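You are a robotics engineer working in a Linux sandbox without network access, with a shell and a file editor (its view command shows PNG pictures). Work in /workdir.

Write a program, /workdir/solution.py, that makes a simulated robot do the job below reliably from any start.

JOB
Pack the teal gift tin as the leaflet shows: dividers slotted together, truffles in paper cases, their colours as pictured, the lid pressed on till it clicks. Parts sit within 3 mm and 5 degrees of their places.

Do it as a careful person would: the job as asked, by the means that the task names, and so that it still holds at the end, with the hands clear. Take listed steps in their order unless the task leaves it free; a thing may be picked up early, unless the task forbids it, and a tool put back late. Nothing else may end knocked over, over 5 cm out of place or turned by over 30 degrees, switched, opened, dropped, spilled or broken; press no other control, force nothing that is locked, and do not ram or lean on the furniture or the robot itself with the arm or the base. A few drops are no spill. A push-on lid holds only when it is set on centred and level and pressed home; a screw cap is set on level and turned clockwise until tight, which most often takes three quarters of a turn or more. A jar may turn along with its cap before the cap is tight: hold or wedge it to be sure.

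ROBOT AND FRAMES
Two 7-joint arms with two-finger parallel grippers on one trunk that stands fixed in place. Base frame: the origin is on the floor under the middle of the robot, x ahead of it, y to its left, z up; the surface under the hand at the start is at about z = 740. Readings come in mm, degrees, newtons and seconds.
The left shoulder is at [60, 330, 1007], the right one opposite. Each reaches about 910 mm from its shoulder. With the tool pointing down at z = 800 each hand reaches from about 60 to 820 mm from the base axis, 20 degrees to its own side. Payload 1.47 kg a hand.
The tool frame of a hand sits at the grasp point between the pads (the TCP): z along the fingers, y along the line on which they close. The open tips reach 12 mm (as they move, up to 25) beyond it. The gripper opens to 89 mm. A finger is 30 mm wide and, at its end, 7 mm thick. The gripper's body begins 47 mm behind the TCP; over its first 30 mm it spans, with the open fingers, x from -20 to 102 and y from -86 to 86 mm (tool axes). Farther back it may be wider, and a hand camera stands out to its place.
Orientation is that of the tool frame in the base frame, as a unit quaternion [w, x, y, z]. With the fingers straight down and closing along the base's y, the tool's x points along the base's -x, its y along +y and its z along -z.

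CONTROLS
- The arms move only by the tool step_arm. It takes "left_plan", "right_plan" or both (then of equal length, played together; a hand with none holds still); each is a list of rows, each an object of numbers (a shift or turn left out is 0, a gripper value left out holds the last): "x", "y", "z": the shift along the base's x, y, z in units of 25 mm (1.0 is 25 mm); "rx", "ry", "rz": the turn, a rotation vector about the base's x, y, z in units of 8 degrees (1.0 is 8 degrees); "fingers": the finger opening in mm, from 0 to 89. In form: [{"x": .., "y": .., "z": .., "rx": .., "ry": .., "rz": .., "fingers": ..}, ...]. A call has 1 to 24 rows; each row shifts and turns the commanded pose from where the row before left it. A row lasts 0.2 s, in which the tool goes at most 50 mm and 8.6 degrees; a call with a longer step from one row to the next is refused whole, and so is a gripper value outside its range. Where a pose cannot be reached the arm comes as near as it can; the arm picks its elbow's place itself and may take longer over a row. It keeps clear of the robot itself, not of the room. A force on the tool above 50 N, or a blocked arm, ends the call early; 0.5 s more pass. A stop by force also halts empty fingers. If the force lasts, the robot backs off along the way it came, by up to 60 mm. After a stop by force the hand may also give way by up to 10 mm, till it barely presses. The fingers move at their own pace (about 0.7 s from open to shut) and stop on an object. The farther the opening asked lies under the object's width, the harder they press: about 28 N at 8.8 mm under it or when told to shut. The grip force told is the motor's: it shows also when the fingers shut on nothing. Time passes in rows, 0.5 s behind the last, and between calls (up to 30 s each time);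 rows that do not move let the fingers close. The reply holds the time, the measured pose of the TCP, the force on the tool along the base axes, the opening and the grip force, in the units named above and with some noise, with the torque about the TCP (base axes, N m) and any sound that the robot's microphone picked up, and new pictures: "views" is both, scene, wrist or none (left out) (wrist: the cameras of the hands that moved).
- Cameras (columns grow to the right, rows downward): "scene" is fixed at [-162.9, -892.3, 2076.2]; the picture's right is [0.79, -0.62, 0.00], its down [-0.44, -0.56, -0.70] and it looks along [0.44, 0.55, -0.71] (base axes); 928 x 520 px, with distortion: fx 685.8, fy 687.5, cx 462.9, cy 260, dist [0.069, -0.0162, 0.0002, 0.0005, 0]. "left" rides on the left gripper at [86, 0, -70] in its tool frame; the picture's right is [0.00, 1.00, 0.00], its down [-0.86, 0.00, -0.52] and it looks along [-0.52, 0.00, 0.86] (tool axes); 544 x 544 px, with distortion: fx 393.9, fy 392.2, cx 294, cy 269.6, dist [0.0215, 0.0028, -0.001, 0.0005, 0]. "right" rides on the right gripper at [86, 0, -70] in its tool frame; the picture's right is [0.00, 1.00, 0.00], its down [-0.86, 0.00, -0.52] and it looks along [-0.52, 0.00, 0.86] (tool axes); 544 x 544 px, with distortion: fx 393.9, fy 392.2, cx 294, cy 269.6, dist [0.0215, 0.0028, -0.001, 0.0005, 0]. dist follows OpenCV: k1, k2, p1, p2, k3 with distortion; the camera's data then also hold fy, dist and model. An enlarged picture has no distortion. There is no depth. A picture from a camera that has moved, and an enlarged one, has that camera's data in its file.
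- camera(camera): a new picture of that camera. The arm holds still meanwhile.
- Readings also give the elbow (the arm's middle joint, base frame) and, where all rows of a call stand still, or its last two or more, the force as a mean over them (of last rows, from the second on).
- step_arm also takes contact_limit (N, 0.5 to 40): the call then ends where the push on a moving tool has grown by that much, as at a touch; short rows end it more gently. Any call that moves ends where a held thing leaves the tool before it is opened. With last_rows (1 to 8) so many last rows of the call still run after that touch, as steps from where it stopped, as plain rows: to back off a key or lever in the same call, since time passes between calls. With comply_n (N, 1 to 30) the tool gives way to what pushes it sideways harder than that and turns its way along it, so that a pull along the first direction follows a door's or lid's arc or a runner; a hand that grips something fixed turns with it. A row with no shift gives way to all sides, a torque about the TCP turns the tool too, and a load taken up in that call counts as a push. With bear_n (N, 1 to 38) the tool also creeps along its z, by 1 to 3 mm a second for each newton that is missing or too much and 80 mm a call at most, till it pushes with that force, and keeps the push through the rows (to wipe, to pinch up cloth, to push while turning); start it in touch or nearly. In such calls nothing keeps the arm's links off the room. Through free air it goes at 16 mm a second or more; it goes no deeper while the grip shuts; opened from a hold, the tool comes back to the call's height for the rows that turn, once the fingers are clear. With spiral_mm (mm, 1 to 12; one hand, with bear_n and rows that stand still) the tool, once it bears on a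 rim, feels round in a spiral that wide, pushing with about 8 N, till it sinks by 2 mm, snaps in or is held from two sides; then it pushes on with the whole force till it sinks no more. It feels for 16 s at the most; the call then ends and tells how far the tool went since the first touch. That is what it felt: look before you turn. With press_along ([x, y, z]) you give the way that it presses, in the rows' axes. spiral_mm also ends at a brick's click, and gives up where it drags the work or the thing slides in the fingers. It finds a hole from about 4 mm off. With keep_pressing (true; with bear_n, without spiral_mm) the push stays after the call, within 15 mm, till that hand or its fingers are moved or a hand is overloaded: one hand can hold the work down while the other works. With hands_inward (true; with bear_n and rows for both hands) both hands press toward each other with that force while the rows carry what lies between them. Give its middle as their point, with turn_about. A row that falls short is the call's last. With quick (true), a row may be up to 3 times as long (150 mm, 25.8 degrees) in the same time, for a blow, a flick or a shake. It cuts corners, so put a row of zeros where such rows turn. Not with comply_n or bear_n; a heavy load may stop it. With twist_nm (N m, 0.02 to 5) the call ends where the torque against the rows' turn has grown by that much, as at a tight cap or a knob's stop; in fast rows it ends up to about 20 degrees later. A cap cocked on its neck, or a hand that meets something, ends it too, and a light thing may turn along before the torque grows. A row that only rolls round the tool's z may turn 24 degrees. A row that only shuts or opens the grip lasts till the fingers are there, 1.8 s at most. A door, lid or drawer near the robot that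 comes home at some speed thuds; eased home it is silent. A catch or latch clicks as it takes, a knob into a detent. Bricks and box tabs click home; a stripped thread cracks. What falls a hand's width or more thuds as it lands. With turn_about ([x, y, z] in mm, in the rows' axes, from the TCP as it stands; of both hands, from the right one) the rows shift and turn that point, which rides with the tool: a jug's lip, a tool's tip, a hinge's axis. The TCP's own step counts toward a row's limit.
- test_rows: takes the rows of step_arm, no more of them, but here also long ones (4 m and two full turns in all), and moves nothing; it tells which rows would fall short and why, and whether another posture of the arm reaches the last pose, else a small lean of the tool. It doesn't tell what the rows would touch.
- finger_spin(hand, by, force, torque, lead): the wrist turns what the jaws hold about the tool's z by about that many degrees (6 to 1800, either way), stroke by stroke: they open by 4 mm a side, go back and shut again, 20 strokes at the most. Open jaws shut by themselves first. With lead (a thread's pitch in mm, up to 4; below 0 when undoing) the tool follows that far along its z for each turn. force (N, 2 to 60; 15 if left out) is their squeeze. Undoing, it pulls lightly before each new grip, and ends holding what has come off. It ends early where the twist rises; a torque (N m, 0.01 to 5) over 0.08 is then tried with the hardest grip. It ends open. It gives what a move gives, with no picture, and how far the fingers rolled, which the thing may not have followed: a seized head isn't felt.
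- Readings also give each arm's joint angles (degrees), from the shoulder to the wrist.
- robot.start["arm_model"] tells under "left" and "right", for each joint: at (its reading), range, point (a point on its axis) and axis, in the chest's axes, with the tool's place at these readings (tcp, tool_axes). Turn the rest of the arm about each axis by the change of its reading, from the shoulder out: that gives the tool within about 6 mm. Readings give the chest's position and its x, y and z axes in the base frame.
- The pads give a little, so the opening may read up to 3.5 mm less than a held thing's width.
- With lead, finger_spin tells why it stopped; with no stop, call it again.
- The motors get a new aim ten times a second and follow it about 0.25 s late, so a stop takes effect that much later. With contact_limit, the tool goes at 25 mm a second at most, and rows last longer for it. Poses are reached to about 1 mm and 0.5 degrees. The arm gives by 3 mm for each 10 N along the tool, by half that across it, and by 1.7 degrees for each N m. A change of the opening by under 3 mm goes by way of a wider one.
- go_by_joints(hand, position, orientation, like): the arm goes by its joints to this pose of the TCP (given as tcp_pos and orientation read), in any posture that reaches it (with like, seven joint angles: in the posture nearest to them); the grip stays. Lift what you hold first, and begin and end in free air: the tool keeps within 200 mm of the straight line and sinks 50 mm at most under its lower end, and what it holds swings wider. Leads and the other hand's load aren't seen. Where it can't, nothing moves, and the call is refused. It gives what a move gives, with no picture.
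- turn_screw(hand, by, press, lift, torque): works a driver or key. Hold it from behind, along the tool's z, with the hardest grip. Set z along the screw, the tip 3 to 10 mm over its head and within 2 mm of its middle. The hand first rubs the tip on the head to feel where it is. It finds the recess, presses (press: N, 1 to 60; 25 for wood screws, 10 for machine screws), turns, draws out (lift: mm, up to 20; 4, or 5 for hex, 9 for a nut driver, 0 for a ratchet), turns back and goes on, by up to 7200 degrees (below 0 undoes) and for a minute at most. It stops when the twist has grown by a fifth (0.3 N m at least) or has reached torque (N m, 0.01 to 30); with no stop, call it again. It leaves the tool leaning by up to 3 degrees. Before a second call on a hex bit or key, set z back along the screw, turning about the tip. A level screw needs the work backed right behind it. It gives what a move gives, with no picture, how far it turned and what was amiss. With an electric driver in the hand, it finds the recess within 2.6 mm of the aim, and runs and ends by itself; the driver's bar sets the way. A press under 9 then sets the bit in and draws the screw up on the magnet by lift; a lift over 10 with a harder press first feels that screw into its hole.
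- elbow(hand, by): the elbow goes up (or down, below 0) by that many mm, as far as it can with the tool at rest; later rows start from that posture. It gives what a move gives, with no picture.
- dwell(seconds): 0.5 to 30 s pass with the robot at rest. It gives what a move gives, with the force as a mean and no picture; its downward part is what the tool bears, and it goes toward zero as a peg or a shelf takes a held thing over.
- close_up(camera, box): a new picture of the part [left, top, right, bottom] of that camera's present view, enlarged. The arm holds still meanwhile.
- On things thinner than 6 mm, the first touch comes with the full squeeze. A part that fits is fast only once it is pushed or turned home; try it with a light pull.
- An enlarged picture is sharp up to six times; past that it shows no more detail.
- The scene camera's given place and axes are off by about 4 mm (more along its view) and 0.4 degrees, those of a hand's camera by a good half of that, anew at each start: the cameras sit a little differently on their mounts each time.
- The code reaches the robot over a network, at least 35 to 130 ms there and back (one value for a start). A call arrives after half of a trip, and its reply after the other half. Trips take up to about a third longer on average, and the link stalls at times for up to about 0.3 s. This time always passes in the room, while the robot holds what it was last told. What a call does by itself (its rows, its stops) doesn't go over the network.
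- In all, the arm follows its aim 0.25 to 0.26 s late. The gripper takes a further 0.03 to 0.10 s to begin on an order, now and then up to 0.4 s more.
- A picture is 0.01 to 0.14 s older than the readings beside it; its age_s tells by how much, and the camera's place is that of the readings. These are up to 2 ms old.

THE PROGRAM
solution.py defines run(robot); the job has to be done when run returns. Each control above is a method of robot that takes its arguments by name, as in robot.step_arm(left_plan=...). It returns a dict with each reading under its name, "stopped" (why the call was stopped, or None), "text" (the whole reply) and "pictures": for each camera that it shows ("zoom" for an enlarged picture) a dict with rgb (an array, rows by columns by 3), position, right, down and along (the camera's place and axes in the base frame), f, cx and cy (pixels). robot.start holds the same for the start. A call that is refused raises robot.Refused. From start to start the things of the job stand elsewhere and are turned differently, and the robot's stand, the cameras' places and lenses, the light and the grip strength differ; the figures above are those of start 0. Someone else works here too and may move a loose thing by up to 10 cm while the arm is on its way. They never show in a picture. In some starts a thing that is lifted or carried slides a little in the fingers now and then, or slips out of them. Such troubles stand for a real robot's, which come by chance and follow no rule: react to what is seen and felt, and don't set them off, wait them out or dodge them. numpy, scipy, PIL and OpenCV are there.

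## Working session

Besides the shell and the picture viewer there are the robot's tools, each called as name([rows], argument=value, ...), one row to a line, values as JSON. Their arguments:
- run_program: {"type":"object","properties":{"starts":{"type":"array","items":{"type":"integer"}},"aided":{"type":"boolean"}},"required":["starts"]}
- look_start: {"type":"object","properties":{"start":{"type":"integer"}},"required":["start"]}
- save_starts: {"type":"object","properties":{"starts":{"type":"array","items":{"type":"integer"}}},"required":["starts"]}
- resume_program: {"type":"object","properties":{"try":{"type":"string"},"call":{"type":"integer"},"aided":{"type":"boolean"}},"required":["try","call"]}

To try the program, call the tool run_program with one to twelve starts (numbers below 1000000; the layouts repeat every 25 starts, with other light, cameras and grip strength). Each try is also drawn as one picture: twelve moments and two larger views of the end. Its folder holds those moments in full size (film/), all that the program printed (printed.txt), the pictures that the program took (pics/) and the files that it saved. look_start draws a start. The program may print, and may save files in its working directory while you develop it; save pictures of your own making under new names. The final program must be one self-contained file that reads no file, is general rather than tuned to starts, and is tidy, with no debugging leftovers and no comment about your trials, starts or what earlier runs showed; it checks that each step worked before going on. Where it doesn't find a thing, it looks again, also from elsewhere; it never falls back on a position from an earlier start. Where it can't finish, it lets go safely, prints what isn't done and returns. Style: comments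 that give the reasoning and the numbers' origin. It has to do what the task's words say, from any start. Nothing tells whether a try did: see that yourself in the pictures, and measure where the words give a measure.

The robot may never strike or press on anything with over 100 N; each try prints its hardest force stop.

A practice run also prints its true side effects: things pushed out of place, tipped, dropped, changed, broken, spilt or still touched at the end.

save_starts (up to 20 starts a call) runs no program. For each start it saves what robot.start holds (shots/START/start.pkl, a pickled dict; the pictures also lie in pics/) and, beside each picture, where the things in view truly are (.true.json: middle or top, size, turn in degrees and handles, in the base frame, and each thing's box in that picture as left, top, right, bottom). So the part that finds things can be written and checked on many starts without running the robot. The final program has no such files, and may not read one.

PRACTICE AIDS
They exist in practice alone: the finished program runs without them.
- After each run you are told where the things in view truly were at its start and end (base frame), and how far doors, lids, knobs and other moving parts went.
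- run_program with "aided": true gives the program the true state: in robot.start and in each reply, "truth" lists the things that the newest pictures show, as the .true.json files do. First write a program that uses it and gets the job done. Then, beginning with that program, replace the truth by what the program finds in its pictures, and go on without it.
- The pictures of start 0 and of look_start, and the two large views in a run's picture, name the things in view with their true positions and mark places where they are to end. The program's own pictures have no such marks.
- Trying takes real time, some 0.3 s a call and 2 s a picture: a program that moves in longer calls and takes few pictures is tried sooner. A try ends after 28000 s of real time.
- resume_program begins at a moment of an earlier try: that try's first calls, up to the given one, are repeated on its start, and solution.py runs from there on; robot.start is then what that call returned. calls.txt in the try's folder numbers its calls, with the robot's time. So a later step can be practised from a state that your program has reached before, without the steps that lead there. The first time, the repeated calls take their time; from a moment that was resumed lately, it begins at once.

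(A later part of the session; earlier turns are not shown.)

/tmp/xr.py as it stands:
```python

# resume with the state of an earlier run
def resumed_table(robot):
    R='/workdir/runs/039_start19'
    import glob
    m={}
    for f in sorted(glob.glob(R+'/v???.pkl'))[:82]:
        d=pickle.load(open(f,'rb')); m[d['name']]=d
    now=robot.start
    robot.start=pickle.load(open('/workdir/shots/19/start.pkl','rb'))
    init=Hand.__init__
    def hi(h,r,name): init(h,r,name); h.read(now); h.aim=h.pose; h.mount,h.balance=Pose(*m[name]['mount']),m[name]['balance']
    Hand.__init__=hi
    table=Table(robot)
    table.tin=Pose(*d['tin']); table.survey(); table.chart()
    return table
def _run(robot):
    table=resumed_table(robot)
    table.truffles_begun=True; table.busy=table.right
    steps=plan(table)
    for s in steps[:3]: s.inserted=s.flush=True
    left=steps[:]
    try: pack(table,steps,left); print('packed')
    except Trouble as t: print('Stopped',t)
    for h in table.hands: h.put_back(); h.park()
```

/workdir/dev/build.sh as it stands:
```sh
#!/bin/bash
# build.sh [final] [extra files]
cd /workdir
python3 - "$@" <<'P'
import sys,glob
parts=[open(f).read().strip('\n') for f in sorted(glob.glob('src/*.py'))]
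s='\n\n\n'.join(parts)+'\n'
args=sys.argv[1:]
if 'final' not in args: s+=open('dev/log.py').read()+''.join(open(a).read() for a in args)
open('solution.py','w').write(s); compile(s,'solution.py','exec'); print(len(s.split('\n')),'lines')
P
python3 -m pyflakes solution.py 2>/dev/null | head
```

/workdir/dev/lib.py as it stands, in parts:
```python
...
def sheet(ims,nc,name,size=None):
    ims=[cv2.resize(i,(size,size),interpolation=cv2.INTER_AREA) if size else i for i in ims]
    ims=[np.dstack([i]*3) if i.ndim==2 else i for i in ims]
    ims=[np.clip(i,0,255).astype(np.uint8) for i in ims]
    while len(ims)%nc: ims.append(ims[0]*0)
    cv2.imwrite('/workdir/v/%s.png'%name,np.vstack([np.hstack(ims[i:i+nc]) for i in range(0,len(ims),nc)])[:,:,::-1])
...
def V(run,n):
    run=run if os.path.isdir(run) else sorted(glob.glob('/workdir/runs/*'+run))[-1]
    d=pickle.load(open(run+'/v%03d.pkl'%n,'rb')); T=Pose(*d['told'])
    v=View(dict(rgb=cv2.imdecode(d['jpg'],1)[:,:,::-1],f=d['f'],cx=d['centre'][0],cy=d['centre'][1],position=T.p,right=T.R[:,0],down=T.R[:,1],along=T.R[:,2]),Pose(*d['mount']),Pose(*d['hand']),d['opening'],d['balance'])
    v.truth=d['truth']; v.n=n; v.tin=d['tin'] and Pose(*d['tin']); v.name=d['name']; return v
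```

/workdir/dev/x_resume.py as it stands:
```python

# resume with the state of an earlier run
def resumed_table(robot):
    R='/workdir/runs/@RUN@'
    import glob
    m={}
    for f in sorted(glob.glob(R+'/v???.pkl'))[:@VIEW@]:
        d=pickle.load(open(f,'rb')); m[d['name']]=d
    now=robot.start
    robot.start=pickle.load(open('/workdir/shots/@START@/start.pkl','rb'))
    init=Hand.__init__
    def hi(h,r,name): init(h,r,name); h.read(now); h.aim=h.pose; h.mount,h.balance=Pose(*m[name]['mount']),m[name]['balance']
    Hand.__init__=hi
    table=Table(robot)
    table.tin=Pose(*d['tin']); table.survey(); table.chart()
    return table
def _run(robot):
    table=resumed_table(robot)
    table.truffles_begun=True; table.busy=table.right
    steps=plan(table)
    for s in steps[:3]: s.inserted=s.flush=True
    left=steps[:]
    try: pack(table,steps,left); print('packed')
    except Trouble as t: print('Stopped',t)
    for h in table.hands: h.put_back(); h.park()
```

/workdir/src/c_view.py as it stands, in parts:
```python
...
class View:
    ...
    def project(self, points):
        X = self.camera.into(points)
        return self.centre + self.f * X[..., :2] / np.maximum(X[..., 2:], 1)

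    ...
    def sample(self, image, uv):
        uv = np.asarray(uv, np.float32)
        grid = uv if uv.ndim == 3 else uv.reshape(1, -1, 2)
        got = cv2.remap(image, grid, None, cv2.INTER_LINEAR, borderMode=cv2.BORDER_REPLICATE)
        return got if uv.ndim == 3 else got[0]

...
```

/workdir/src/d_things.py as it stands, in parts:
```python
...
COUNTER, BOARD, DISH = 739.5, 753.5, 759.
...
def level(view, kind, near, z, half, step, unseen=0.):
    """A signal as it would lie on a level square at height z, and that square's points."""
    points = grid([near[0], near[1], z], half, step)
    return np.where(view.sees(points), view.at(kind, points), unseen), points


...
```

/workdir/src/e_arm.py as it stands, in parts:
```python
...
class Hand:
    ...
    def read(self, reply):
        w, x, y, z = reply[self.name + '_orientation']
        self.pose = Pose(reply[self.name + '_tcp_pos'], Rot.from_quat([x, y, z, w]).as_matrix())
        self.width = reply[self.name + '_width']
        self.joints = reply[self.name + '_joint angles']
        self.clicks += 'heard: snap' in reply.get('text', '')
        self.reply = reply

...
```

```bash
cd /workdir && cat src/d_things.py
```

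```text
# Heights in the base frame and the parts' sizes (mm), measured with the hand cameras and by touch.
COUNTER, BOARD, DISH = 739.5, 753.5, 759.
BOARD_HALF = np.array([180., 420.])         # the board lies square to the robot
TIN_FLOOR, TIN_RIM = 6., 45.                # over the tin's foot
CARD_HEIGHT, CARD_THICK = 26., 1.8
LONG, SHORT = 155., 103.
CASE_FOOT, CASE_FLOOR, CASE_RIM = 13.5, 14.2, 20.7      # radii
CASE_HEIGHT = 19.
TRUFFLE, TRUFFLE_STANDS = 16.2, 15.3        # its radius, and its middle over its flat foot
TRUFFLE_SEAT = 16.7                         # its middle over the foot of its case
LID_TOP, KNOB_TOP = 12.5, 34.               # over the edge of the lid's skirt
LID_SEAT = 33.5                             # that edge over the tin's foot, when the lid is home

# Fingertips travel at this height: a part hangs up to 24 mm under them, and the tin is the tallest thing.
CLEAR = BOARD + TIN_RIM + 36
CAMERA_SLANT = 31.2                         # degrees between a hand camera's view and the fingers

# Each camera is balanced so that the board has this colour; the dish and the counter are then grey.
WOOD = np.array([179., 147., 105.])


def ramp(value, zero, one):
    return np.clip((value - zero) / (one - zero), 0, 1)


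def plum(r, g, b):
    """Free of light and shade: cases 0.15, grey 0, wood -0.14, card and gold -0.21 or less, pistachio -0.7."""
    return np.log(r * b / g ** 2)


def green_lead(r, g, b):
    return g - r


def cocoa(r, g, b):
    return plum(r + 12, g + 12, b + 12) + 0.25 * np.log((r + 12) / (g + 12)) - 0.06 * np.log(g + 25)


def gilt(r, g, b):
    return np.log(g) - 2 * plum(r + 15, g + 15, b + 15)


def colour(r, g, b):
    return np.dstack([np.log(g + 25), 2.5 * np.log((r + 25) / (g + 25)), 2.5 * np.log((b + 25) / (g + 25))])


def light(r, g, b):
    return np.log(g + 15)


def shade(r, g, b):
    return -light(r, g, b)


def nutty(r, g, b):
    return -plum(r + 12, g + 12, b + 12)


def teal(r, g, b):
    return ramp(np.log(g / r), 0.16, 0.32) * (b > 0.65 * g)


def brown(r, g, b):
    """Cases, dark truffles and the holder, also where they mirror a lamp."""
    reddish = np.maximum(ramp(np.log(r / g), 0.05, 0.12), ramp(plum(r, g, b), 0.03, 0.08))
    return ramp(plum(r, g, b), -0.08, -0.02) * reddish * ramp(g, 135, 105)


def wood(r, g, b):
    return ramp(np.log(r / g), 0.05, 0.09) * ramp(np.log(r / b), 0.12, 0.2) * ramp(g, 60, 80) * (1 - brown(r, g, b))


def ground(r, g, b):
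    """The board or the grey counter; the dish and the leaflet's paper are brighter."""
    return np.maximum(wood(r, g, b), ramp(np.abs(np.log(r / b)) + np.abs(np.log(r / g)), 0.25, 0.15) * ramp(g, 175, 150))


def card(r, g, b):
    return ramp(np.log(r / g), 0.17, 0.14) * ramp(np.log(r / g), -0.03, 0.02) * ramp(plum(r, g, b), -0.15, -0.19)


def white_balance(picture):
    pixels = picture['rgb'][::4, ::4].reshape(-1, 3) + 1.
    r, g, b = pixels.T
    wooden = (r > 1.1 * g) & (g > 1.25 * b) & (g > np.median(g))
    if wooden.mean() < 0.02:
        raise Trouble('the board is not in view')
    return WOOD / np.median(pixels[wooden], 0)


def level(view, kind, near, z, half, step, unseen=0.):
    """A signal as it would lie on a level square at height z, and that square's points."""
    points = grid([near[0], near[1], z], half, step)
    return np.where(view.sees(points), view.at(kind, points), unseen), points


def edge_map(view, points, seen=True):
    """A function that tells how plainly an edge lies across a direction at each point of a grid, from -1 to 1."""
    image, seen = view.at(colour, points), view.sees(points) & seen
    dy, dx = (ndimage.gaussian_filter(image, (0.8, 0.8, 0), order=order) for order in ((1, 0, 0), (0, 1, 0)))

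    def across(way):
        change, rest = (np.linalg.norm(c * dx + s * dy, axis=-1) for c, s in (way[:2], (-way[1], way[0])))
        return np.tanh((change - rest) / 0.025) * seen
    return across


def ridges(view, near, z, half, step):
    """Thin bright yellowish lines: the cards' top edges and the lid's gold frame."""
    points = grid([near[0], near[1], z], half, step)
    size = 2 * int(3.5 / step) + 1
    image = cv2.morphologyEx(view.at(gilt, points), cv2.MORPH_TOPHAT, np.ones((size, size), np.uint8))
    return np.where(view.sees(points), ramp(image, 0.04, 0.2), 0.3), points


# The tin. Its frame lies under the middle of its foot, with x along its length.

def tin_outline(eye, empty=False):
    """The rim is a 3 mm bead. Its outer side shows, but where the teal wall lies behind that, its inner side."""
    rim = rectangle(79.5, 53.5, TIN_RIM - 1.5, corner=8)
    beyond = np.sum((eye - rim[:, :3]) * rim[:, 6:9], 1)
    rim = np.vstack([rim[beyond < 0], inward(rim[beyond > 30])])
    side = unit(np.cross(rim[:, 3:6], rim[:, :3] - eye))
    rim[:, :3] += 1.5 * side * np.sign(np.sum(side * rim[:, 6:9], 1))[:, None]
    if empty:
        floor = rectangle(75.5, 49.5, TIN_FLOOR, corner=8)
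        rim = np.vstack([rim, inward(floor[np.sum((eye - floor[:, :3]) * floor[:, 6:9], 1) < -25])])
    return [(rim, green_lead, 12)]


def spot_tin(view, near, half):
    image, points = level(view, teal, near, BOARD + TIN_RIM, half + 90, 2., unseen=0.3)
    marks = [(rectangle(79, 53, 0), 1), (rectangle(86, 60, 0), -0.5), (rectangle(97, 71, 0), -0.25),
             (rectangle(40, 14, 0), -0.25)]
    _, pose = search(image - 0.3, points, marks, range(-90, 90, 3), half)
    # Till it is calibrated a camera may be 7 mm off along its view, so the height is left free in the fit.
    pose, share = fit([view], tin_outline, Pose(pose.p - TIN_RIM * UP, pose.R), [9, 9, 7, 0, 0, 5], [6, 3, 1.5])
    return pose.shifted((BOARD - pose.p[2]) * UP), share


# The dividers. A card's frame lies in its middle, with x along its length and z toward its top edge.

def top_edge(length):
    strip = rectangle(length / 2 - 2, CARD_THICK / 2 + 0.25, CARD_HEIGHT / 2, spacing=1.)     # blur widens it
    return lambda eye: [(strip, gilt, 0.05)]


def spot_holder(view, near, half):
    """The dividers' holder is a dark block of 68 by 96 by 12 mm; the cards run along its x."""
    image, points = level(view, brown, near, BOARD + 12, half + 60, 2., unseen=0.3)
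    marks = [(rectangle(30, 44, 0), 0.5), (rectangle(20, 22, 0), 0.5), (rectangle(42, 56, 0), -1)]
    return search(image - 0.3, points, marks, range(-90, 90, 3), half)


def spot_standing(view, near, length, half, yaws):
    """A card that stands with its middle about `near`."""
    image, points = ridges(view, near, near[2] + CARD_HEIGHT / 2, half + length / 2 + 12, 0.8)
    line = segment([-length / 2, 0, 0], [length / 2, 0, 0], UP, 0.8)
    past = np.vstack([segment([s * (length / 2 + 1), 0, 0], [s * (length / 2 + 10), 0, 0], UP, 0.8) for s in (1, -1)])
    score, pose = search(image, points, [(line, 1), (past, -0.3)], yaws, half)
    pose, share = fit([view], top_edge(length), Pose(pose.p - CARD_HEIGHT / 2 * UP, pose.R), [0.5, 2, 0, 0, 0, 2], [1.5, 2])
    return pose, min(score, 2 * share)      # a card that leans shows its face as well, which spoils the fit


def card_face(length):
    """The long edges, ends and slots of a card's face, in a frame with y toward its top edge.

    Slots are 2.5 mm wide: two run down from the long card's top edge, one up from the short card's bottom edge.
    """
    x, y = length / 2, CARD_HEIGHT / 2
    slots, way = ((-26, 26), 1) if length == LONG else ((0,), -1)
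    return [np.vstack(parts) for parts in (
        [segment([3 - x, s * y, 0], [x - 3, s * y, 0], [0, s, 0], 1.) for s in (1, -1)],
        [segment([s * x, 3 - y, 0], [s * x, y - 3, 0], [s, 0, 0], 0.8) for s in (1, -1)],
        [segment([at + s * 1.25, way, 0], [at + s * 1.25, way * 10, 0], [-s, 0, 0], 0.8) for at in slots for s in (1, -1)])]


def spot_face(view, expected, length, half, turns, hidden=None):
    """A card that may be `half` mm off and turned by one of `turns` in the plane where it is expected."""
    face = Pose([0, np.sign(expected.into(view.camera.p)[1]) * CARD_THICK / 2, 0], turn([90, 0, 0]))
    plane, points, parts = expected @ face, grid([0, 0, 0], length / 2 + half + 5, 0.8), card_face(length)
    edges = edge_map(view, plane.out(points), True if hidden is None else ~hidden(plane.out(points)))
    _, found = search(edges, points, list(zip(parts, (0.5, 0.3, 0.2))), turns, half)
    samples = np.vstack(parts)
    if hidden is not None:
        samples = samples[~hidden((plane @ found).out(samples[:, :3]))]
    pose, share = fit([view], lambda eye: [(samples, colour, 0.05)], plane @ found, [1.5, 1.5, 0, 0, 0, 1.5], [1., 1.])
    return pose @ face.inverse(), share


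def spot_lying(view, near, half):
    """Where cards may lie: patches of their colour that are wider than a standing card looks."""
    image, points = level(view, card, near, BOARD + 8, half, 2.)
    return peaks(cv2.GaussianBlur(cv2.erode(image, np.ones((6, 6), np.uint8)), (0, 0), 10), points, 0.1, 40)


def fit_fallen(views, middle, length):
    """A card that has fallen: flat, on the holder, or propped up by an end or an edge. Its slots tell its top."""
    edges, ends, slots = card_face(length)
    image, points = level(views[0], card, middle, BOARD + 8, length / 2 + 70, 1.5)
    marks = [(rectangle(length / 2 - 4, y, 0), 0.5) for y in (3, 8)] + [(rectangle(length / 2 + 5, 18, 0), -0.5)]
    _, flat = search(image, points, marks, range(-90, 90, 3), 50)
    face, share = LEVEL, 0.
    for lean in ([0, 0, 0], [0, 25, 0], [0, -25, 0], [50, 0, 0], [-50, 0, 0]):
        for z in (BOARD - 6, BOARD + 6, BOARD + 20):
            start = Pose(views[0].on_level(views[0].project(flat.p), z)[0], flat.R @ turn(lean))
            found = fit(views, lambda eye: [(np.vstack([edges, ends, ends]), gilt, 0.05)], start, [8, 8, 8, 15, 15, 5], [8, 5, 3, 1.5])
            if found[1] > share + 0.02:
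                face, share = found

    def slotted(way):
        inside, beside = (views[0].at(colour, way.out(slots[:, :3] + side * slots[:, 6:9])) for side in (1.25, -3))
        return np.linalg.norm(inside - beside, axis=1).mean()
    face = max(face, face.nudged([0, 0, 0, 0, 0, 180]), key=slotted)
    if face.tilt < 5:
        face.R = yawed(face.yaw)
    return face.nudged([0, 0, -CARD_THICK / 2, -90, 0, 0]), share


def spot_held(view, expected, length, holder):
    """A card that another hand pinches. It can only have slid and turned in the plane between the pads."""
    def hidden(points):
        return (np.abs(holder.into(points)[..., 0]) < 19) & (holder.into(points)[..., 2] < tip_length(0) + 5)
    return spot_face(view, expected, length, 20, np.arange(-30, 30.1, 1.), hidden)


# The paper cases. A case's frame lies under the middle of its foot, with z toward its mouth.

def case_outline(eye):
    foot, rim = circle(CASE_FOOT), circle(CASE_RIM, CASE_HEIGHT)
    wall = unit(rim[:, :3] - foot[:, :3])
    normal = np.cross(foot[:, 3:6], wall)
    facing = np.sum(normal * (eye - foot[:, :3]), 1)
    parts = [rim[(facing > 0) != (eye[2] > CASE_HEIGHT)], foot[(facing > 0) != (eye[2] < 0)]]
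    for i in np.flatnonzero(facing * np.roll(facing, 1) < 0):
        i -= abs(facing[i - 1]) < abs(facing[i])
        parts.append(segment(foot[i, :3], rim[i, :3], normal[i]))
    samples = np.vstack(parts)
    samples[:, 6:9] = samples[:, :3] - CASE_HEIGHT / 2 * UP
    # Through the mouth the floor shows as a pale disc. Its edge is crisp, whereas the pleated rim is a zigzag.
    disc = circle(CASE_FLOOR, 1.)
    at_mouth = disc[:, :3] + (eye - disc[:, :3]) * CASE_HEIGHT / max(eye[2], 1e-3)
    disc = disc[np.linalg.norm(at_mouth[:, :2], axis=1) < CASE_RIM - 2.5]
    return [(samples, cocoa, 0.03)] + [(disc, colour, 0.08)] * (len(disc) > 0)


def spot_cases(view, near, half):
    image, points = level(view, brown, near, BOARD + 10, half + 30, 2.)
    score = match(image, 2., [(circle(5), 0.3), (circle(11), 0.4), (circle(15), 0.3), (circle(28), -1)])
    clear = match(level(view, ground, near, BOARD, half + 30, 2., unseen=1.)[0], 2., [(circle(28), 1)])
    return peaks(cv2.GaussianBlur(score * ramp(clear, 0.15, 0.6), (0, 0), 1), points, 0.4, 16)


def fit_case(views, middle, grounds=(BOARD, COUNTER)):
    """Try the case upright, then mouth down and lying every way round; a lying case's middle is 16 mm up."""
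    standing = [(tilt, 0, ground + CASE_HEIGHT / 2) for tilt in (0, 180) for ground in grounds]
    lying = [(tilt, yaw, np.mean(grounds) + 16) for tilt in (40, 72) for yaw in range(0, 360, 45)]
    best = (LEVEL, 0.)
    for ways, loose in ((standing, 0), (lying, 1)):
        for tilt, yaw, z in ways:
            R = yawed(yaw) @ turn([0, tilt, 0])
            p = views[0].on_level(views[0].project(middle), z)[0] - R[:, 2] * CASE_HEIGHT / 2
            slack = [5, 5, 5 * loose, 20 * loose, 20 * loose, 0]
            pose, share = fit(views, case_outline, Pose(p, R), slack, [7, 4, 3])
            if share > best[1] + 0.05 * (tilt > 0) and (pose.tilt > 25 or not loose):
                best = (pose, share)
        if best[1] > 0.8 and best[0].tilt < 1:
            break
    return best


# The truffles are balls with a flat foot; a truffle's frame lies in its middle.

def truffle_outline(eye):
    ring, R = circle(TRUFFLE, TRUFFLE ** 2 / np.linalg.norm(eye)), swing_between(UP, unit(eye))
    return [((ring.reshape(-1, 3) @ R.T).reshape(-1, 9), colour, 0.05)]


def flavour(view, p):
    """What the ball at p is, from its colour. Beside a glare on the dish a coconut truffle dims from 200 to 110."""
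    r, g, b = np.median(view.sample(view.rgb, view.project(p + np.vstack([circle(4), circle(9)])[:, :3])), 0)
    if plum(r, g, b) < -0.42 and g > 0.94 * r:
        return 'pistachio'
    if g < 100 and plum(r, g, b) > -0.06 and r > 1.12 * g:
        return 'dark'
    return 'coconut' if g > 80 and b > 0.7 * r and r < 1.15 * g else None


def roundness(view, near, radius, half, step):
    """How plainly a level circle shows round each point within `half` mm, and those points."""
    points, rim = grid(near, half + radius + 4, step), int((radius + 4) / step)
    score = match(edge_map(view, points), step, [(sample[None], 1 / 24) for sample in circle(radius, n=24)])
    return score[rim:-rim, rim:-rim], points[rim:-rim, rim:-rim]


def spot_truffles(view, near, half):
    """A coconut truffle hardly differs from the dish in colour, so all are sought by their round edges."""
    return [(mark, p, flavour(view, p)) for mark, p in peaks(*roundness(view, near, TRUFFLE, half, 1.5), 0.6, 18)]


def best_ring(view, kind, near, radius, half):
    """The middle of the level circle across which a signal drops best all round."""
    points, around = grid(near, half, 0.4).reshape(-1, 1, 3), circle(1, n=72)[:, :3]
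    drop = view.at(kind, points + (radius - 0.9) * around) - view.at(kind, points + (radius + 0.9) * around)
    return points[np.tanh(drop / 0.12).mean(1).argmax(), 0]


def spot_filling(view, floor):
    """The flavour of the truffle in a cell, its middle and the middle of its case's rim; None without a truffle.

    An empty case is as round and brown as a dark truffle, but shows the disc of its floor without a break.
    """
    rim = best_ring(view, cocoa, floor + CASE_HEIGHT * UP, CASE_RIM + 0.6, 7.2)
    middle, foot = rim + (TRUFFLE_SEAT - CASE_HEIGHT) * UP, rim + (1 - CASE_HEIGHT) * UP
    ball, disc = (roundness(view, p, radius, 3, 0.6)[0].max() for p, radius in ((middle, TRUFFLE), (foot, CASE_FLOOR)))
    kind = flavour(view, middle)
    if kind and ball > 0.62 and disc < 0.97:    # a truffle has 1.5 mm of play in its case
        return kind, best_ring(view, {'dark': shade, 'coconut': light, 'pistachio': nutty}[kind], middle, TRUFFLE - 0.3, 1.6), rim


# The lid is clear, and shows by the gold frame on its top. Its frame lies under the middle of its skirt.

FRAME = [73.8, 47.8, 1.6]


def lid_outline(eye):
    x, y, half_width = FRAME
    return [(np.vstack([rectangle(x + half_width, y + half_width, LID_TOP, corner=6),
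                        inward(rectangle(x - half_width, y - half_width, LID_TOP, corner=3))]), gilt, 0.05)]


def spot_lid(view, near, z, half):
    image, points = ridges(view, near, z + LID_TOP, half + 90, 1.5)
    marks = [(rectangle(*FRAME[:2], 0), 1), (rectangle(FRAME[0] + 6, FRAME[1] + 6, 0), -0.5)]
    _, pose = search(image, points, marks, range(-90, 90, 2), half)
    return fit([view], lid_outline, Pose(pose.p - LID_TOP * UP, pose.R), [4, 4, 0, 0, 0, 3], [3, 1.5])
```

```bash
cd /workdir && mkdir -p v && rm -f v/a.png && cat > /tmp/t1.py <<'E'
exec(open('/workdir/dev/lib.py').read())
ims=[]
for n in (30,37):
    v=V('049_start3',n)
    print([ (t['name'],t['centre'],t['yaw'],t['tilt']) for t in v.truth if 'divider' in t['name']])
    p=np.array([720,280,BOARD])
    im,pts=level(v,card,p,BOARD+8,120,0.6)
    ims.append(v.sample(v.rgb,v.project(pts.reshape(-1,3))).reshape(pts.shape)); ims.append(im*255)
    image, points = level(v, card, p, BOARD + 8, 70, 2.)
    print(cv2.GaussianBlur(cv2.erode(image, np.ones((6, 6), np.uint8)), (0, 0), 10).max())
sheet(ims,4,'a',380)
E
python3 /tmp/t1.py
```

```text
[('long divider', [763.0, 282.0, 767.0], -90.0, 0), ('short divider', [673.0, 275.0, 771.0], -90.0, 0), ('short divider', [709.0, 275.0, 771.0], -90.0, 0)]Traceback (most recent call last):
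  File "/tmp/t1.py", line 8, in <module>
    ims.append(v.sample(v.rgb,v.project(pts.reshape(-1,3))).reshape(pts.shape)); ims.append(im*255)
               ~~~~~~~~^^^^^^^^^^^^^^^^^^^^^^^^^^^^^^^^^^^^
  File "/workdir/src/c_view.py", line 42, in sample
    got = cv2.remap(image, grid, None, cv2.INTER_LINEAR, borderMode=cv2.BORDER_REPLICATE)
cv2.error: OpenCV(4.12.0) /io/opencv/modules/imgproc/src/imgwarp.cpp:1713: error: (-215:Assertion failed) dst.cols < SHRT_MAX && dst.rows < SHRT_MAX && src.cols < SHRT_MAX && src.rows < SHRT_MAX in function 'remap'
```

View /workdir/v/a.png

```text
The path /workdir/v/a.png does not exist. Please provide a valid path.
```

```bash
cd /workdir && sed -i 's/v.sample(v.rgb,v.project(pts.reshape(-1,3))).reshape(pts.shape)/v.at(lambda r,g,b:np.dstack([r,g,b]),pts)/' /tmp/t1.py && python3 /tmp/t1.py; sed -n 1,100p src/c_view.py
```

```text
[('long divider', [763.0, 282.0, 767.0], -90.0, 0), ('short divider', [673.0, 275.0, 771.0], -90.0, 0), ('short divider', [709.0, 275.0, 771.0], -90.0, 0)]
0.0
[('long divider', [763.0, 282.0, 767.0], -90.0, 0), ('short divider', [673.0, 275.0, 771.0], -90.0, 0), ('short divider', [709.0, 275.0, 771.0], -90.0, 0)]
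0.0
def camera_pose(picture):
    axes = np.array([picture['right'], picture['down'], picture['along']], float).T
    return Pose(picture['position'], Rot.from_matrix(axes).as_matrix())


class View:
    """A distortion-free picture, its camera's pose and the hand that took it."""

    def __init__(self, picture, mount, hand, opening, balance):
        self.rgb = picture['rgb'].astype(np.float32) * balance + 2
        self.f, self.centre = picture['f'], np.array([picture['cx'], picture['cy']])
        self.told = camera_pose(picture)
        self.camera = self.told @ mount
        self.hand, self.opening = hand, opening
        self.made = {}

    def signal(self, kind):
        if kind not in self.made:
            self.made[kind] = kind(*np.moveaxis(cv2.GaussianBlur(self.rgb, (0, 0), 0.7), -1, 0)).astype(np.float32)
        return self.made[kind]

    def project(self, points):
        X = self.camera.into(points)
        return self.centre + self.f * X[..., :2] / np.maximum(X[..., 2:], 1)

    def sees(self, points, margin=0.):
        """Which points lie in the picture and are not behind the hand's own fingers."""
        uv = self.project(points)
        seen = np.all((uv > margin) & (uv < np.array(self.rgb.shape[1::-1]) - 1 - margin), axis=-1)
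        eye, X = self.hand.into(self.camera.p), self.hand.into(points)
        tip = tip_length(self.opening)
        for x in (17, 6, -6, -17):                  # slices through the fingers' width
            share = (eye[0] - x) / np.maximum(eye[0] - X[..., 0], 1e-6)
            y, z = np.abs(eye[1] + share * (X[..., 1] - eye[1])), eye[2] + share * (X[..., 2] - eye[2])
            outer = self.opening / 2 + np.where(z > tip - 7, 8, np.where(z > tip - 36, 15, 45))
            seen &= ~((share < 1) & (z < tip + 2) & (y > self.opening / 2 - 2) & (y < outer))
        return seen

    def sample(self, image, uv):
        uv = np.asarray(uv, np.float32)
        grid = uv if uv.ndim == 3 else uv.reshape(1, -1, 2)
        got = cv2.remap(image, grid, None, cv2.INTER_LINEAR, borderMode=cv2.BORDER_REPLICATE)
        return got if uv.ndim == 3 else got[0]

    def at(self, kind, points):
        return self.sample(self.signal(kind), self.project(points))

    def on_level(self, uv, z):
        rays = np.c_[(np.atleast_2d(uv) - self.centre) / self.f, np.ones(len(np.atleast_2d(uv)))] @ self.camera.R.T
        return self.camera.p + rays * ((z - self.camera.p[2]) / rays[:, 2:])


def grid(centre, half, step):
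    """Points of a level square; rows run along y, columns along x."""
    ticks = np.arange(-half, half + step / 2, step)
    x, y = np.meshgrid(centre[0] + ticks, centre[1] + ticks)
    return np.stack([x, y, np.full_like(x, centre[2])], -1)


def match(image, step, marks, yaw=0.):
    """How well a template, a list of (samples, weight), fits at each place of an image with `step` mm pixels.

    The image may be an edge_map; then each entry of the template must run one way.
    """
    if callable(image):
        return sum(match(image(yawed(yaw) @ m[0, 6:9]), step, [(m, weight)], yaw) for m, weight in marks)
    half = int(max(np.linalg.norm(m[:, :2], axis=1).max() for m, _ in marks) / step) + 2
    kernel = np.zeros((2 * half + 1,) * 2, np.float32)
    for m, weight in marks:
        col, row = np.rint(m[:, :2] @ yawed(yaw)[:2, :2].T / step + half).astype(int).T
        np.add.at(kernel, (row, col), weight / len(m))
    return cv2.filter2D(image.astype(np.float32), -1, kernel, borderType=cv2.BORDER_CONSTANT)


def search(image, points, marks, yaws, half):
    """Score and pose of a template's best level placing on a grid's image, within `half` mm of its middle."""
    best, allowed = (-np.inf, None), np.abs(points - points.mean((0, 1))).max(-1) <= half
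    for yaw in yaws:
        score = np.where(allowed, match(image, points[0, 1, 0] - points[0, 0, 0], marks, yaw), -9)
        at = np.unravel_index(score.argmax(), score.shape)
        if score[at] > best[0]:
            best = (score[at], Pose(points[at], yawed(yaw)))
    return best


def peaks(score, points, least, apart):
    """The grid's points where the score tops `least` and all within `apart` mm, best first."""
    tops = (score > least) & (score == ndimage.maximum_filter(score, 5))
    return distinct(list(zip(score[tops], points[tops])), apart)


def distinct(finds, apart):
    """Of finds (score, place, ...) that lie within `apart` mm of each other keep the best; best first."""
    kept = []
    for find in sorted(finds, key=lambda find: -find[0]):
        if all(np.linalg.norm((find[1] - other[1])[:2]) > apart for other in kept):
            kept.append(find)
    return kept
```

View /workdir/v/a.png

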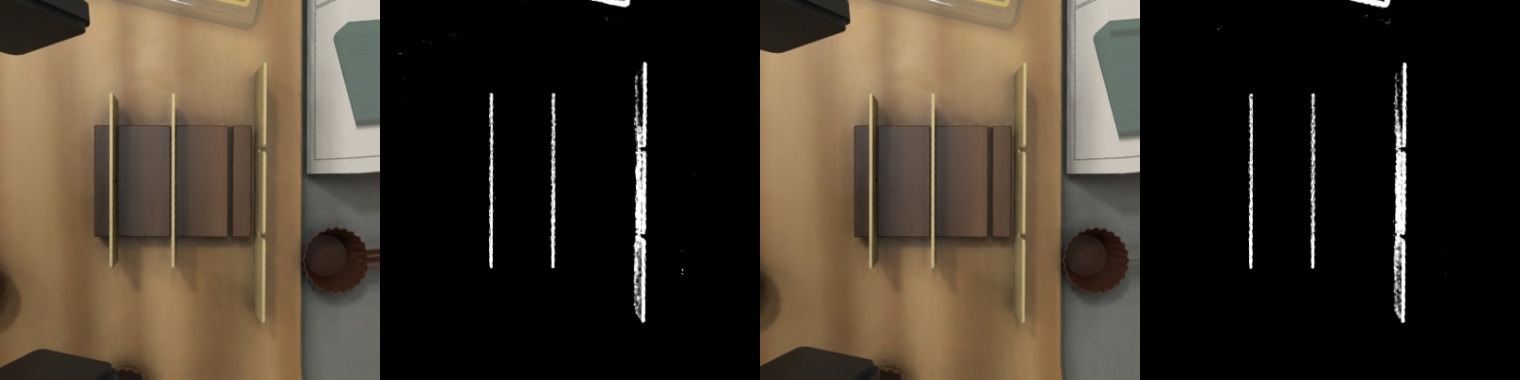

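```bash
cd /workdir && for s in 0 1 2 6 8; do echo "== $s"; grep -E "DROP|##|fit_fallen|draw_out|scoop|Trouble" runs/049_start$s/log.txt | cut -c1-210 | head -24; done; cat runs/046_start100/printed.txt; cat runs/047_start100/printed.txt | tail -5; ls runs/047_start100 | head -30
```

```text
== 0
 185.8 c99    DROP 32.9213642220614 [11.3   6.36  0.  ]
 187.2 c100  ! take Trouble('the fingers are empty')
 199.5 c109  = fit_fallen (v030 v031) (<778.5,206.4,767.1 y90.5 t90.0> 0.62) TRUE long divider [778.0, 175.0, 767.0] y-90.0 t90
 199.5 c109  ## []
 204.8 c113  = fit_fallen (v032 v033) (<778.4,175.1,766.5 y90.5 t90.0> 0.95) TRUE long divider [778.0, 175.0, 767.0] y-90.0 t90
 204.8 c113  ## []
 211.8 c116   > scoop the long divider left <778.4,175.1,766.5 y90.5 t90.0>
 236.1 c123   = scoop -> <-75.5,-0.4,21.0 y0.2 t88.1> 
== 1
 247.1 c141   DROP 34.09893556478959 [9.14 4.69 0.  ]
 248.5 c142  ! take Trouble('the fingers are empty')
== 2
 186.9 c101   DROP 18.791879192602543 [10.83  6.39  0.  ]
 188.2 c102  ! take Trouble('the fingers are empty')
== 6
 190.6 c99    DROP 47.21548447515911 [13.28 -1.51  0.  ]
 191.9 c100  ! take Trouble('the fingers are empty')
 203.8 c109  = fit_fallen (v030 v031) (<776.9,174.6,769.0 y89.1 t85.8> 0.84) TRUE long divider [777.0, 175.0, 769.0] y-91.0 t90
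 203.8 c109  ## []
 210.1 c112   > scoop the long divider left <776.9,174.6,769.0 y89.1 t85.8>
 210.1 c112    > draw_out the long divider left <776.9,174.6,769.0 y89.1 t85.8>
 239.6 c116     ## DRAG [-130.     2.1    0. ]
 246.1 c118   ! scoop Trouble('the fallen card could not be taken where it lay')
 246.1 c118  ! hand_over Trouble('the fallen card could not be taken where it lay')
 288.2 c147  = fit_fallen (v041 v042) (<649.0,197.3,766.2 y88.6 t90.0> 0.64) TRUE long divider [648.0, 177.0, 767.0] y-92.0 t90
 288.2 c147  ## []
 293.3 c151  = fit_fallen (v043 v044) (<647.3,138.5,765.1 y88.7 t90.0> 0.56) TRUE long divider [648.0, 177.0, 767.0] y-92.0 t90
 293.3 c151  ## []
 315.2 c166  = fit_fallen (v047 v048) (<648.3,176.1,766.2 y88.5 t90.0> 0.88) TRUE long divider [648.0, 177.0, 767.0] y-92.0 t90
 315.2 c166  ## []
 321.5 c169   > scoop the long divider left <648.3,176.1,766.2 y88.5 t90.0>
 350.6 c182   = scoop -> <-74.8,0.4,20.4 y-0.0 t89.8> 
== 8
 125.9 c68    DROP 36.046944781683436 [ 4.85 -4.68  0.  ]
 127.3 c69   ! take Trouble('the fingers are empty')
 138.9 c78   = fit_fallen (v023 v024) (<784.7,220.5,766.8 y89.5 t90.0> 0.97) TRUE long divider [784.0, 220.0, 767.0] y-90.0 t90
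 138.9 c78   ## []
 145.6 c81    > scoop the long divider left <784.7,220.5,766.8 y89.5 t90.0>
 174.2 c92    = scoop -> <-75.4,0.5,20.3 y0.0 t87.9> 
the long divider: the fingers are empty
the long divider: the card is out of reach
the long divider: the fingers missed the fallen card
the long divider: the fingers missed the fallen card
the long divider: the fingers missed the fallen card
the long divider: the fingers missed the fallen card
the long divider: the fingers missed the fallen card
the long divider: the fingers missed the fallen card
the long divider: the fingers missed the fallen card
the long divider: the fingers missed the fallen card
Stopped: the long divider did not work out. Not done: the long divider, the first short divider, the second short divider, paper case 1, paper case 2, paper case 3, paper case 4, paper case 5, paper case 6, truffle 1 (pistachio), truffle 2 (coconut), truffle 3 (dark), truffle 4 (dark), truffle 5 (coconut), truffle 6 (pistachio), the lid
The tin is packed.
t=224 calls=127 pics=32
calls.txt
film.png
log.txt
printed.txt
solution.py
v001.pkl
v002.pkl
v003.pkl
v004.pkl
v005.pkl
v006.pkl
v007.pkl
v008.pkl
v009.pkl
v010.pkl
v011.pkl
v012.pkl
v013.pkl
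v014.pkl
v015.pkl
v016.pkl
v017.pkl
v018.pkl
v019.pkl
v020.pkl
v021.pkl
v022.pkl
v023.pkl
v024.pkl
v025.pkl
```

```bash
cd /workdir && sed -n 52,310p src/e_arm.py
```

```text
class Hand:
    """One arm with its camera. Rows add up on the commanded pose, so that pose is tracked here as `aim`."""

    def __init__(self, robot, name):
        self.robot, self.name = robot, name
        self.chain = Chain(robot.start['arm_model'][name], np.array(robot.start['chest position']))
        self.clicks = 0
        self.read(robot.start)
        self.aim = self.pose
        self.lens = robot.start['pictures'][name]
        self.eye = self.pose.inverse() @ camera_pose(self.lens)
        self.mount, self.balance = LEVEL, None
        self.load = None                    # where the held part came from, and the opening that lets go of it
        self.home = Pose([330, np.sign(self.chain.shoulder[1]) * 420, 980], tool(0))
        self.span = next(r for r in range(800, 0, -4) if self.chain.ease(
            np.r_[self.chain.shoulder[:2] + [r, 0], CLEAR + tip_length(0)], tool(0)) > 3)

    def read(self, reply):
        w, x, y, z = reply[self.name + '_orientation']
        self.pose = Pose(reply[self.name + '_tcp_pos'], Rot.from_quat([x, y, z, w]).as_matrix())
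        self.width = reply[self.name + '_width']
        self.joints = reply[self.name + '_joint angles']
        self.clicks += 'heard: snap' in reply.get('text', '')
        self.reply = reply

    @property
    def tips(self):
        return self.pose.out([0, 0, tip_length(self.width)])

    def reaches(self, *poses):
        return all(self.chain.ease(pose.p, pose.R) > 0 for pose in poses)

    def distance(self, p):
        return np.linalg.norm((p - self.chain.shoulder)[..., :2], axis=-1)

    def outward(self, p, yaws):
        """These yaws, first those that point most nearly away from the shoulder at p."""
        return sorted(yaws, key=lambda yaw: abs(wrap(yaw - self.chain.azimuth(p))))

    def play(self, rows, **options):
        try:
            self.read(self.robot.step_arm(**{self.name + '_plan': rows}, **options))
        except self.robot.Refused as why:
            self.aim = self.pose
            raise Trouble(f'a move was refused: {why}') from why
        return self.reply['stopped']

    def path(self, goal, step):
        """Poses from the aim to the goal. The yaw goes the way round that keeps the wrist off its stop."""
        start = self.aim
        (yaw0, lean0), (yaw1, lean1) = split(start.R), split(goal.R)
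        yaw0, yaw1 = (self.chain.azimuth(p) + wrap(yaw - self.chain.azimuth(p))
                      for p, yaw in ((start.p, yaw0), (goal.p, yaw1)))
        if start.gap(goal)[1] < 10:
            yaw1 = yaw0 + wrap(yaw1 - yaw0)
        degrees = abs(yaw1 - yaw0) + np.linalg.norm(lean1 - lean0)
        n = int(max(1, np.ceil(start.gap(goal)[0] / step), np.ceil(degrees / 8.4)))
        return [Pose(start.p + s * (goal.p - start.p),
                     yawed(yaw0 + s * (yaw1 - yaw0)) @ turn(lean0 + s * (lean1 - lean0)) @ NATURAL)
                for s in np.arange(1, n + 1) / n]

    def catch_up(self):
        """After a move: a hand that was held back goes on from where it is, and a load may have been lost."""
        mm, degrees = self.pose.gap(self.aim)
        if mm > 2.6 or degrees > 1.2:
            self.aim = self.pose
        if 'left the tool' in (self.reply['stopped'] or '') and self.load is not None:
            before = self.width             # a light grip may be taken for none, but what is held stops the fingers
            self.check(self.grip(max(before - 4, 0)) > max(before - 2, 0.8))

    def move(self, goal, step=40., fingers=None, touch=None, give=None, bear=None):
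        """Go in a straight line, `step` mm a row, or till the push grows by `touch` N. Returns why it stopped.

        With `give` the hand yields to a sideways push of that many N; with `bear` it keeps pressing down that hard.
        """
        poses = self.path(goal, step)
        options = {name: value for name, value in (('contact_limit', touch), ('comply_n', give), ('bear_n', bear)) if value}
        stopped = None
        while poses and not stopped:
            part, poses = poses[:22], poses[22:]
            start, rows = self.aim, []
            for pose in part:
                numbers = np.r_[(pose.p - self.aim.p) / 25, turn_of(pose.R @ self.aim.R.T) / 8]
                rows.append(dict(zip(('x', 'y', 'z', 'rx', 'ry', 'rz'), map(float, numbers))))
                self.aim = pose
            if fingers is not None:
                rows[0]['fingers'] = float(fingers)
            if not poses and not give:      # the arm creeps on by a millimetre, which would spoil readings and pictures
                rows += [{'z': 0.}] * 2
            stopped = self.play(rows, **options)
            if give or bear or stopped and 'left the tool' in stopped:
                self.aim = self.pose
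            elif stopped:                   # the commanded pose now lies on the line, as far along as the tool got
                way = unit(self.aim.p - start.p + 1e-9)
                self.aim = Pose(start.p + way * ((self.pose.p - start.p) @ way),
                                self.aim.R if self.pose.gap(self.aim)[1] < 1 else self.pose.R)
        self.catch_up()
        return stopped

    def shift(self, d, **options):
        return self.move(self.aim.shifted(d), **options)

    def grip(self, opening):
        self.play([{'fingers': float(opening)}] + [{'z': 0.}] * 2)      # the gripper may begin 0.4 s late
        return self.width

    def jump(self, goal):
        """Go by the joints, to the posture with the elbow straight up. Where that is refused, nothing moves."""
        x, y, z, w = map(float, Rot.from_matrix(goal.R).as_quat())
        try:
            self.read(self.robot.go_by_joints(hand=self.name, position=goal.p.tolist(), orientation=[w, x, y, z],
                                              like=self.chain.solve(goal.p, goal.R).tolist()))
        except self.robot.Refused:
            return False
        self.aim = goal
        self.catch_up()
        return True

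    def rise(self):
        """Draw the fingers back along themselves till they are over everything on the board."""
        for _ in range(3):
            if self.tips[2] < CLEAR - 3:
                self.move(raised(self.aim), step=20)

    def strays(self, goal):
        """In straight moves the elbow swings out toward the wall: bit by bit over many of them, and at once near
        the shoulder or where the hand turns while it leans far."""
        (yaw0, lean0), (yaw1, lean1) = split(self.aim.R), split(goal.R)
        if abs(wrap(yaw1 - yaw0)) > 30 and max(np.linalg.norm(lean0), np.linalg.norm(lean1)) > 33:
            return True
        return self.load is None and (abs(self.joints[2]) > 25 or min(self.distance(self.aim.p), self.distance(goal.p)) < 330)

    def leap(self, goal):
        """Go by the joints to 50 mm over the height of travel, as the hand may sink that much on the way."""
        high = raised(goal, CLEAR + 50)
        nearer = high.shifted(40 * unit((self.chain.shoulder - high.p) * [1, 1, 0]))
        for via in filter(self.reaches, (high, nearer, Pose(nearer.p, tool(split(goal.R)[0])))):
            if self.tips[2] < CLEAR + 45:
                self.move(raised(self.aim, CLEAR + 50))
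            if self.jump(via):
                break

    def travel(self, goal, fingers=None):
        """Go through free air in a straight line; by the joints where that would stray or has fallen short."""
        self.rise()
        by_joints = self.strays(goal)
        for _ in range(3):
            if by_joints:
                self.leap(goal)
            stopped = self.move(goal, fingers=fingers)
            if self.pose.gap(goal)[0] < 3 and self.pose.gap(goal)[1] < 2:
                return
            if stopped and 'left the tool' not in stopped:
                break
            by_joints = not stopped
        raise Trouble(f'the {self.name} hand did not get to {goal.p.round()}')

    def park(self):
        if self.pose.gap(self.home)[0] > 10:
            self.travel(self.home)

    def settle(self, p, within=0.4):
        """The joints stick and then jump by about a millimetre: nudge till the reading is near p sideways."""
        for _ in range(6):
            error = p - self.pose.p
            if np.linalg.norm(error[:2]) <= within and abs(error[2]) < 1.2:
                break
            self.shift(np.clip(error * [0.8, 0.8, 0.6], -2, 2))

    def approach(self, goal, exact_from=None, touch=2.5, beyond=0.):
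        """Feel the way to the goal, getting exactly in line `exact_from` mm over it. Returns the mm still missing."""
        if exact_from is None:
            self.move(goal.shifted(-beyond * UP), step=5, touch=touch)
        elif not self.move(goal.shifted(exact_from * UP), step=5, touch=touch):
            self.settle(goal.p + exact_from * UP)
            self.shift((goal.p[2] - beyond - self.pose.p[2]) * UP, step=3, touch=touch)
        return self.pose.p[2] - goal.p[2]

    def lift(self, release):
        """Take up what the fingers have got hold of."""
        self.load = (self.aim, release)
        self.shift(10 * UP, step=5)
        self.rise()

    def check(self, holding):
        if not holding:
            self.load = None
            self.grip(0)
            raise Trouble('the fingers are empty')

    def release(self, opening=None):
        """Let go, and draw the fingers straight up out of the tin."""
        opening, self.load = self.load[1] if opening is None else opening, None
        self.grip(opening)
        self.shift(20 * UP, step=10)

    def put_back(self):
        if self.load is not None:
            self.travel(raised(self.load[0]))
            self.approach(self.load[0])
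            self.release()
        self.rise()

    def vantage(self, target, distance, yaw, slant=0.):
        """The pose that looks at a target from `slant` degrees off the vertical, on the side toward `yaw`."""
        R = tool(yaw, CAMERA_SLANT - slant)
        return Pose(target - R @ self.eye.out([0, 0, distance]), R)

    def look(self, target=None, radius=None):
        """An enlarged picture, which has no distortion, of all within `radius` mm of the target, or of everything."""
        size = self.lens['rgb'].shape[0]
        box = [0, 0, size, size]
        if target is not None:
            X = (self.pose @ self.eye).into(target)
            half = int(np.clip(self.lens['f'] * radius / max(X[2], 1), size / 12, size / 2))
            middle = [self.lens['cx'], self.lens['cy']] + self.lens['f'] * X[:2] / max(X[2], 1)
            u, v = map(int, np.clip(middle, half, size - half))
            box = [u - half, v - half, u + half, v + half]
        picture = self.robot.close_up(camera=self.name, box=box)['pictures']['zoom']
        if self.balance is None:
            self.balance = white_balance(picture)
        return View(picture, self.mount, self.pose, self.width, self.balance)

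    def look_down(self, target, distance, radius, aside=0., slant=0):
        """Look from straight above, or at a slant from the robot's side; more so where the arm doesn't reach."""
        for slant in range(-slant, -49, -12):
            for yaw in self.chain.azimuth(target) + np.array([1, -1, 0.5, -0.5]) * aside:
                pose = self.vantage(target, distance, yaw, slant)
                if self.reaches(pose):
                    self.travel(pose, fingers=89)
                    return self.look(target, radius)
        raise Trouble(f'the {self.name} hand cannot get a view of {target.round()}')


def at_tips(point, R, opening=0.):
    """The hand's pose with the middle between its fingertips at a point."""
    return Pose(point - R[:, 2] * tip_length(opening), R)


def pitched(hand, point, opening, yaws):
    """A grasp at a point, at the first of these yaws that the arm reaches, with the fingers as upright as can be."""
    outward = hand.chain.azimuth(point)
    for yaw in yaws:
        for pitch in range(0, 42, 3):
            grasp = at_tips(point, tool(outward, pitch) @ turn([0, 0, outward - yaw]), opening)
            if hand.reaches(grasp, raised(grasp), grasp.shifted(20 * UP)):
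                return grasp
    raise Trouble('it is out of reach')


def raised(pose, height=CLEAR):
    """The same pose, drawn back along the fingers to the height at which things are carried."""
    low = height - pose.out([0, 0, tip_length(0)])[2]
    return pose.shifted(pose.R[:, 2] * max(low, 0) / min(pose.R[2, 2], -0.5))
```

```bash
cd /workdir && cat dev/resume.sh dev/sub.py; sed -n 112,130p runs/046_start100/calls.txt | cut -c1-170; grep -n "calibrate ->\|inspect" runs/047_start100/log.txt | cut -c1-140 | head -5; grep -n "chart(\|\.board" src/*.py | cut -c1-140
```

```text
#!/bin/bash
# resume.sh RUN VIEW [extra]
cd /workdir; sed "s/@RUN@/$1/; s/@VIEW@/$2/; s/@START@/${1##*start}/" dev/x_resume.py > /tmp/xr.py; dev/build.sh /tmp/xr.py $3
def sub(f,a,b):
    f='/workdir/src/'+[x for x in __import__('os').listdir('/workdir/src') if x.startswith(f)][0] if len(f)==1 else f
    s=open(f).read(); assert s.count(a)==1,(f,a[:60],s.count(a)); open(f,'w').write(s.replace(a,b))
112 199.5 s step_arm
113 200.7 s step_arm
114 202.6 s step_arm
115 204.0 s step_arm
116 205.3 s step_arm
117 207.1 s step_arm
118 208.3 s step_arm
119 209.4 s step_arm
120 212.6 s step_arm
121 212.6 s close_up
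122 218.9 s step_arm
123 218.9 s close_up
124 221.2 s step_arm
125 222.0 s go_by_joints
126 223.2 s step_arm
127 223.2 s close_up
128 224.8 s step_arm
129 224.8 s close_up
130 227.4 s step_arm
17: 118.4 c67   = calibrate -> None [ 3.32  3.91 -0.31] [-0.23 -0.33 -0.14] <572.0,-51.5,753.1 y0.3 t0.1> eye  TRUE tin [572.0, -51.0, 776.0
19: 143.7 c84   = calibrate -> None [ 1.87 -2.1   1.28] [-0.08  0.22  0.3 ] <572.2,-51.2,753.2 y0.3 t0.1> eye  TRUE tin [572.0, -51.0, 776.0
20: 149.0 c86   = inspect  -> v026 TRUE tin [572.0, -51.0, 776.0] y-180.0 (est-true [ 0. -0.]);
35: 199.1 c112  = inspect  -> v030 TRUE tin [572.0, -51.0, 776.0] y-180.0 (est-true [ 0.1 -0.3]); l[ 0  0 19] y0 t0
41: 220.4 c125  = inspect  -> v032 TRUE tin [572.0, -51.0, 776.0] y-180.0 (est-true [-0. -0.]); l[ 0  0 19] y0 t0
src/f_table.py:15:        self.tin = self.board = None
src/f_table.py:63:        return (BOARD_HALF - np.abs(p[..., :2] - self.board)).min(-1)
src/f_table.py:69:        return p[0] > self.board[0] + BOARD_HALF[0]
src/f_table.py:74:        return np.all((-BOARD_HALF - [230, 200] < p[:2] - self.board) & (p[:2] - self.board < BOARD_HALF + 50))
src/f_table.py:158:    def chart(self, but=None):
src/f_table.py:171:        self.board = points[np.unravel_index(cover.argmax(), cover.shape)][:2]
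src/f_table.py:184:        room = self.chart()
src/f_table.py:202:            plan = self.plan_tin(hand, self.chart())
src/g_dividers.py:126:        room = table.chart(but=(flat, [self.length / 2 + 4, CARD_HEIGHT / 2 + 4]))
src/k_run.py:36:        table.chart()
```

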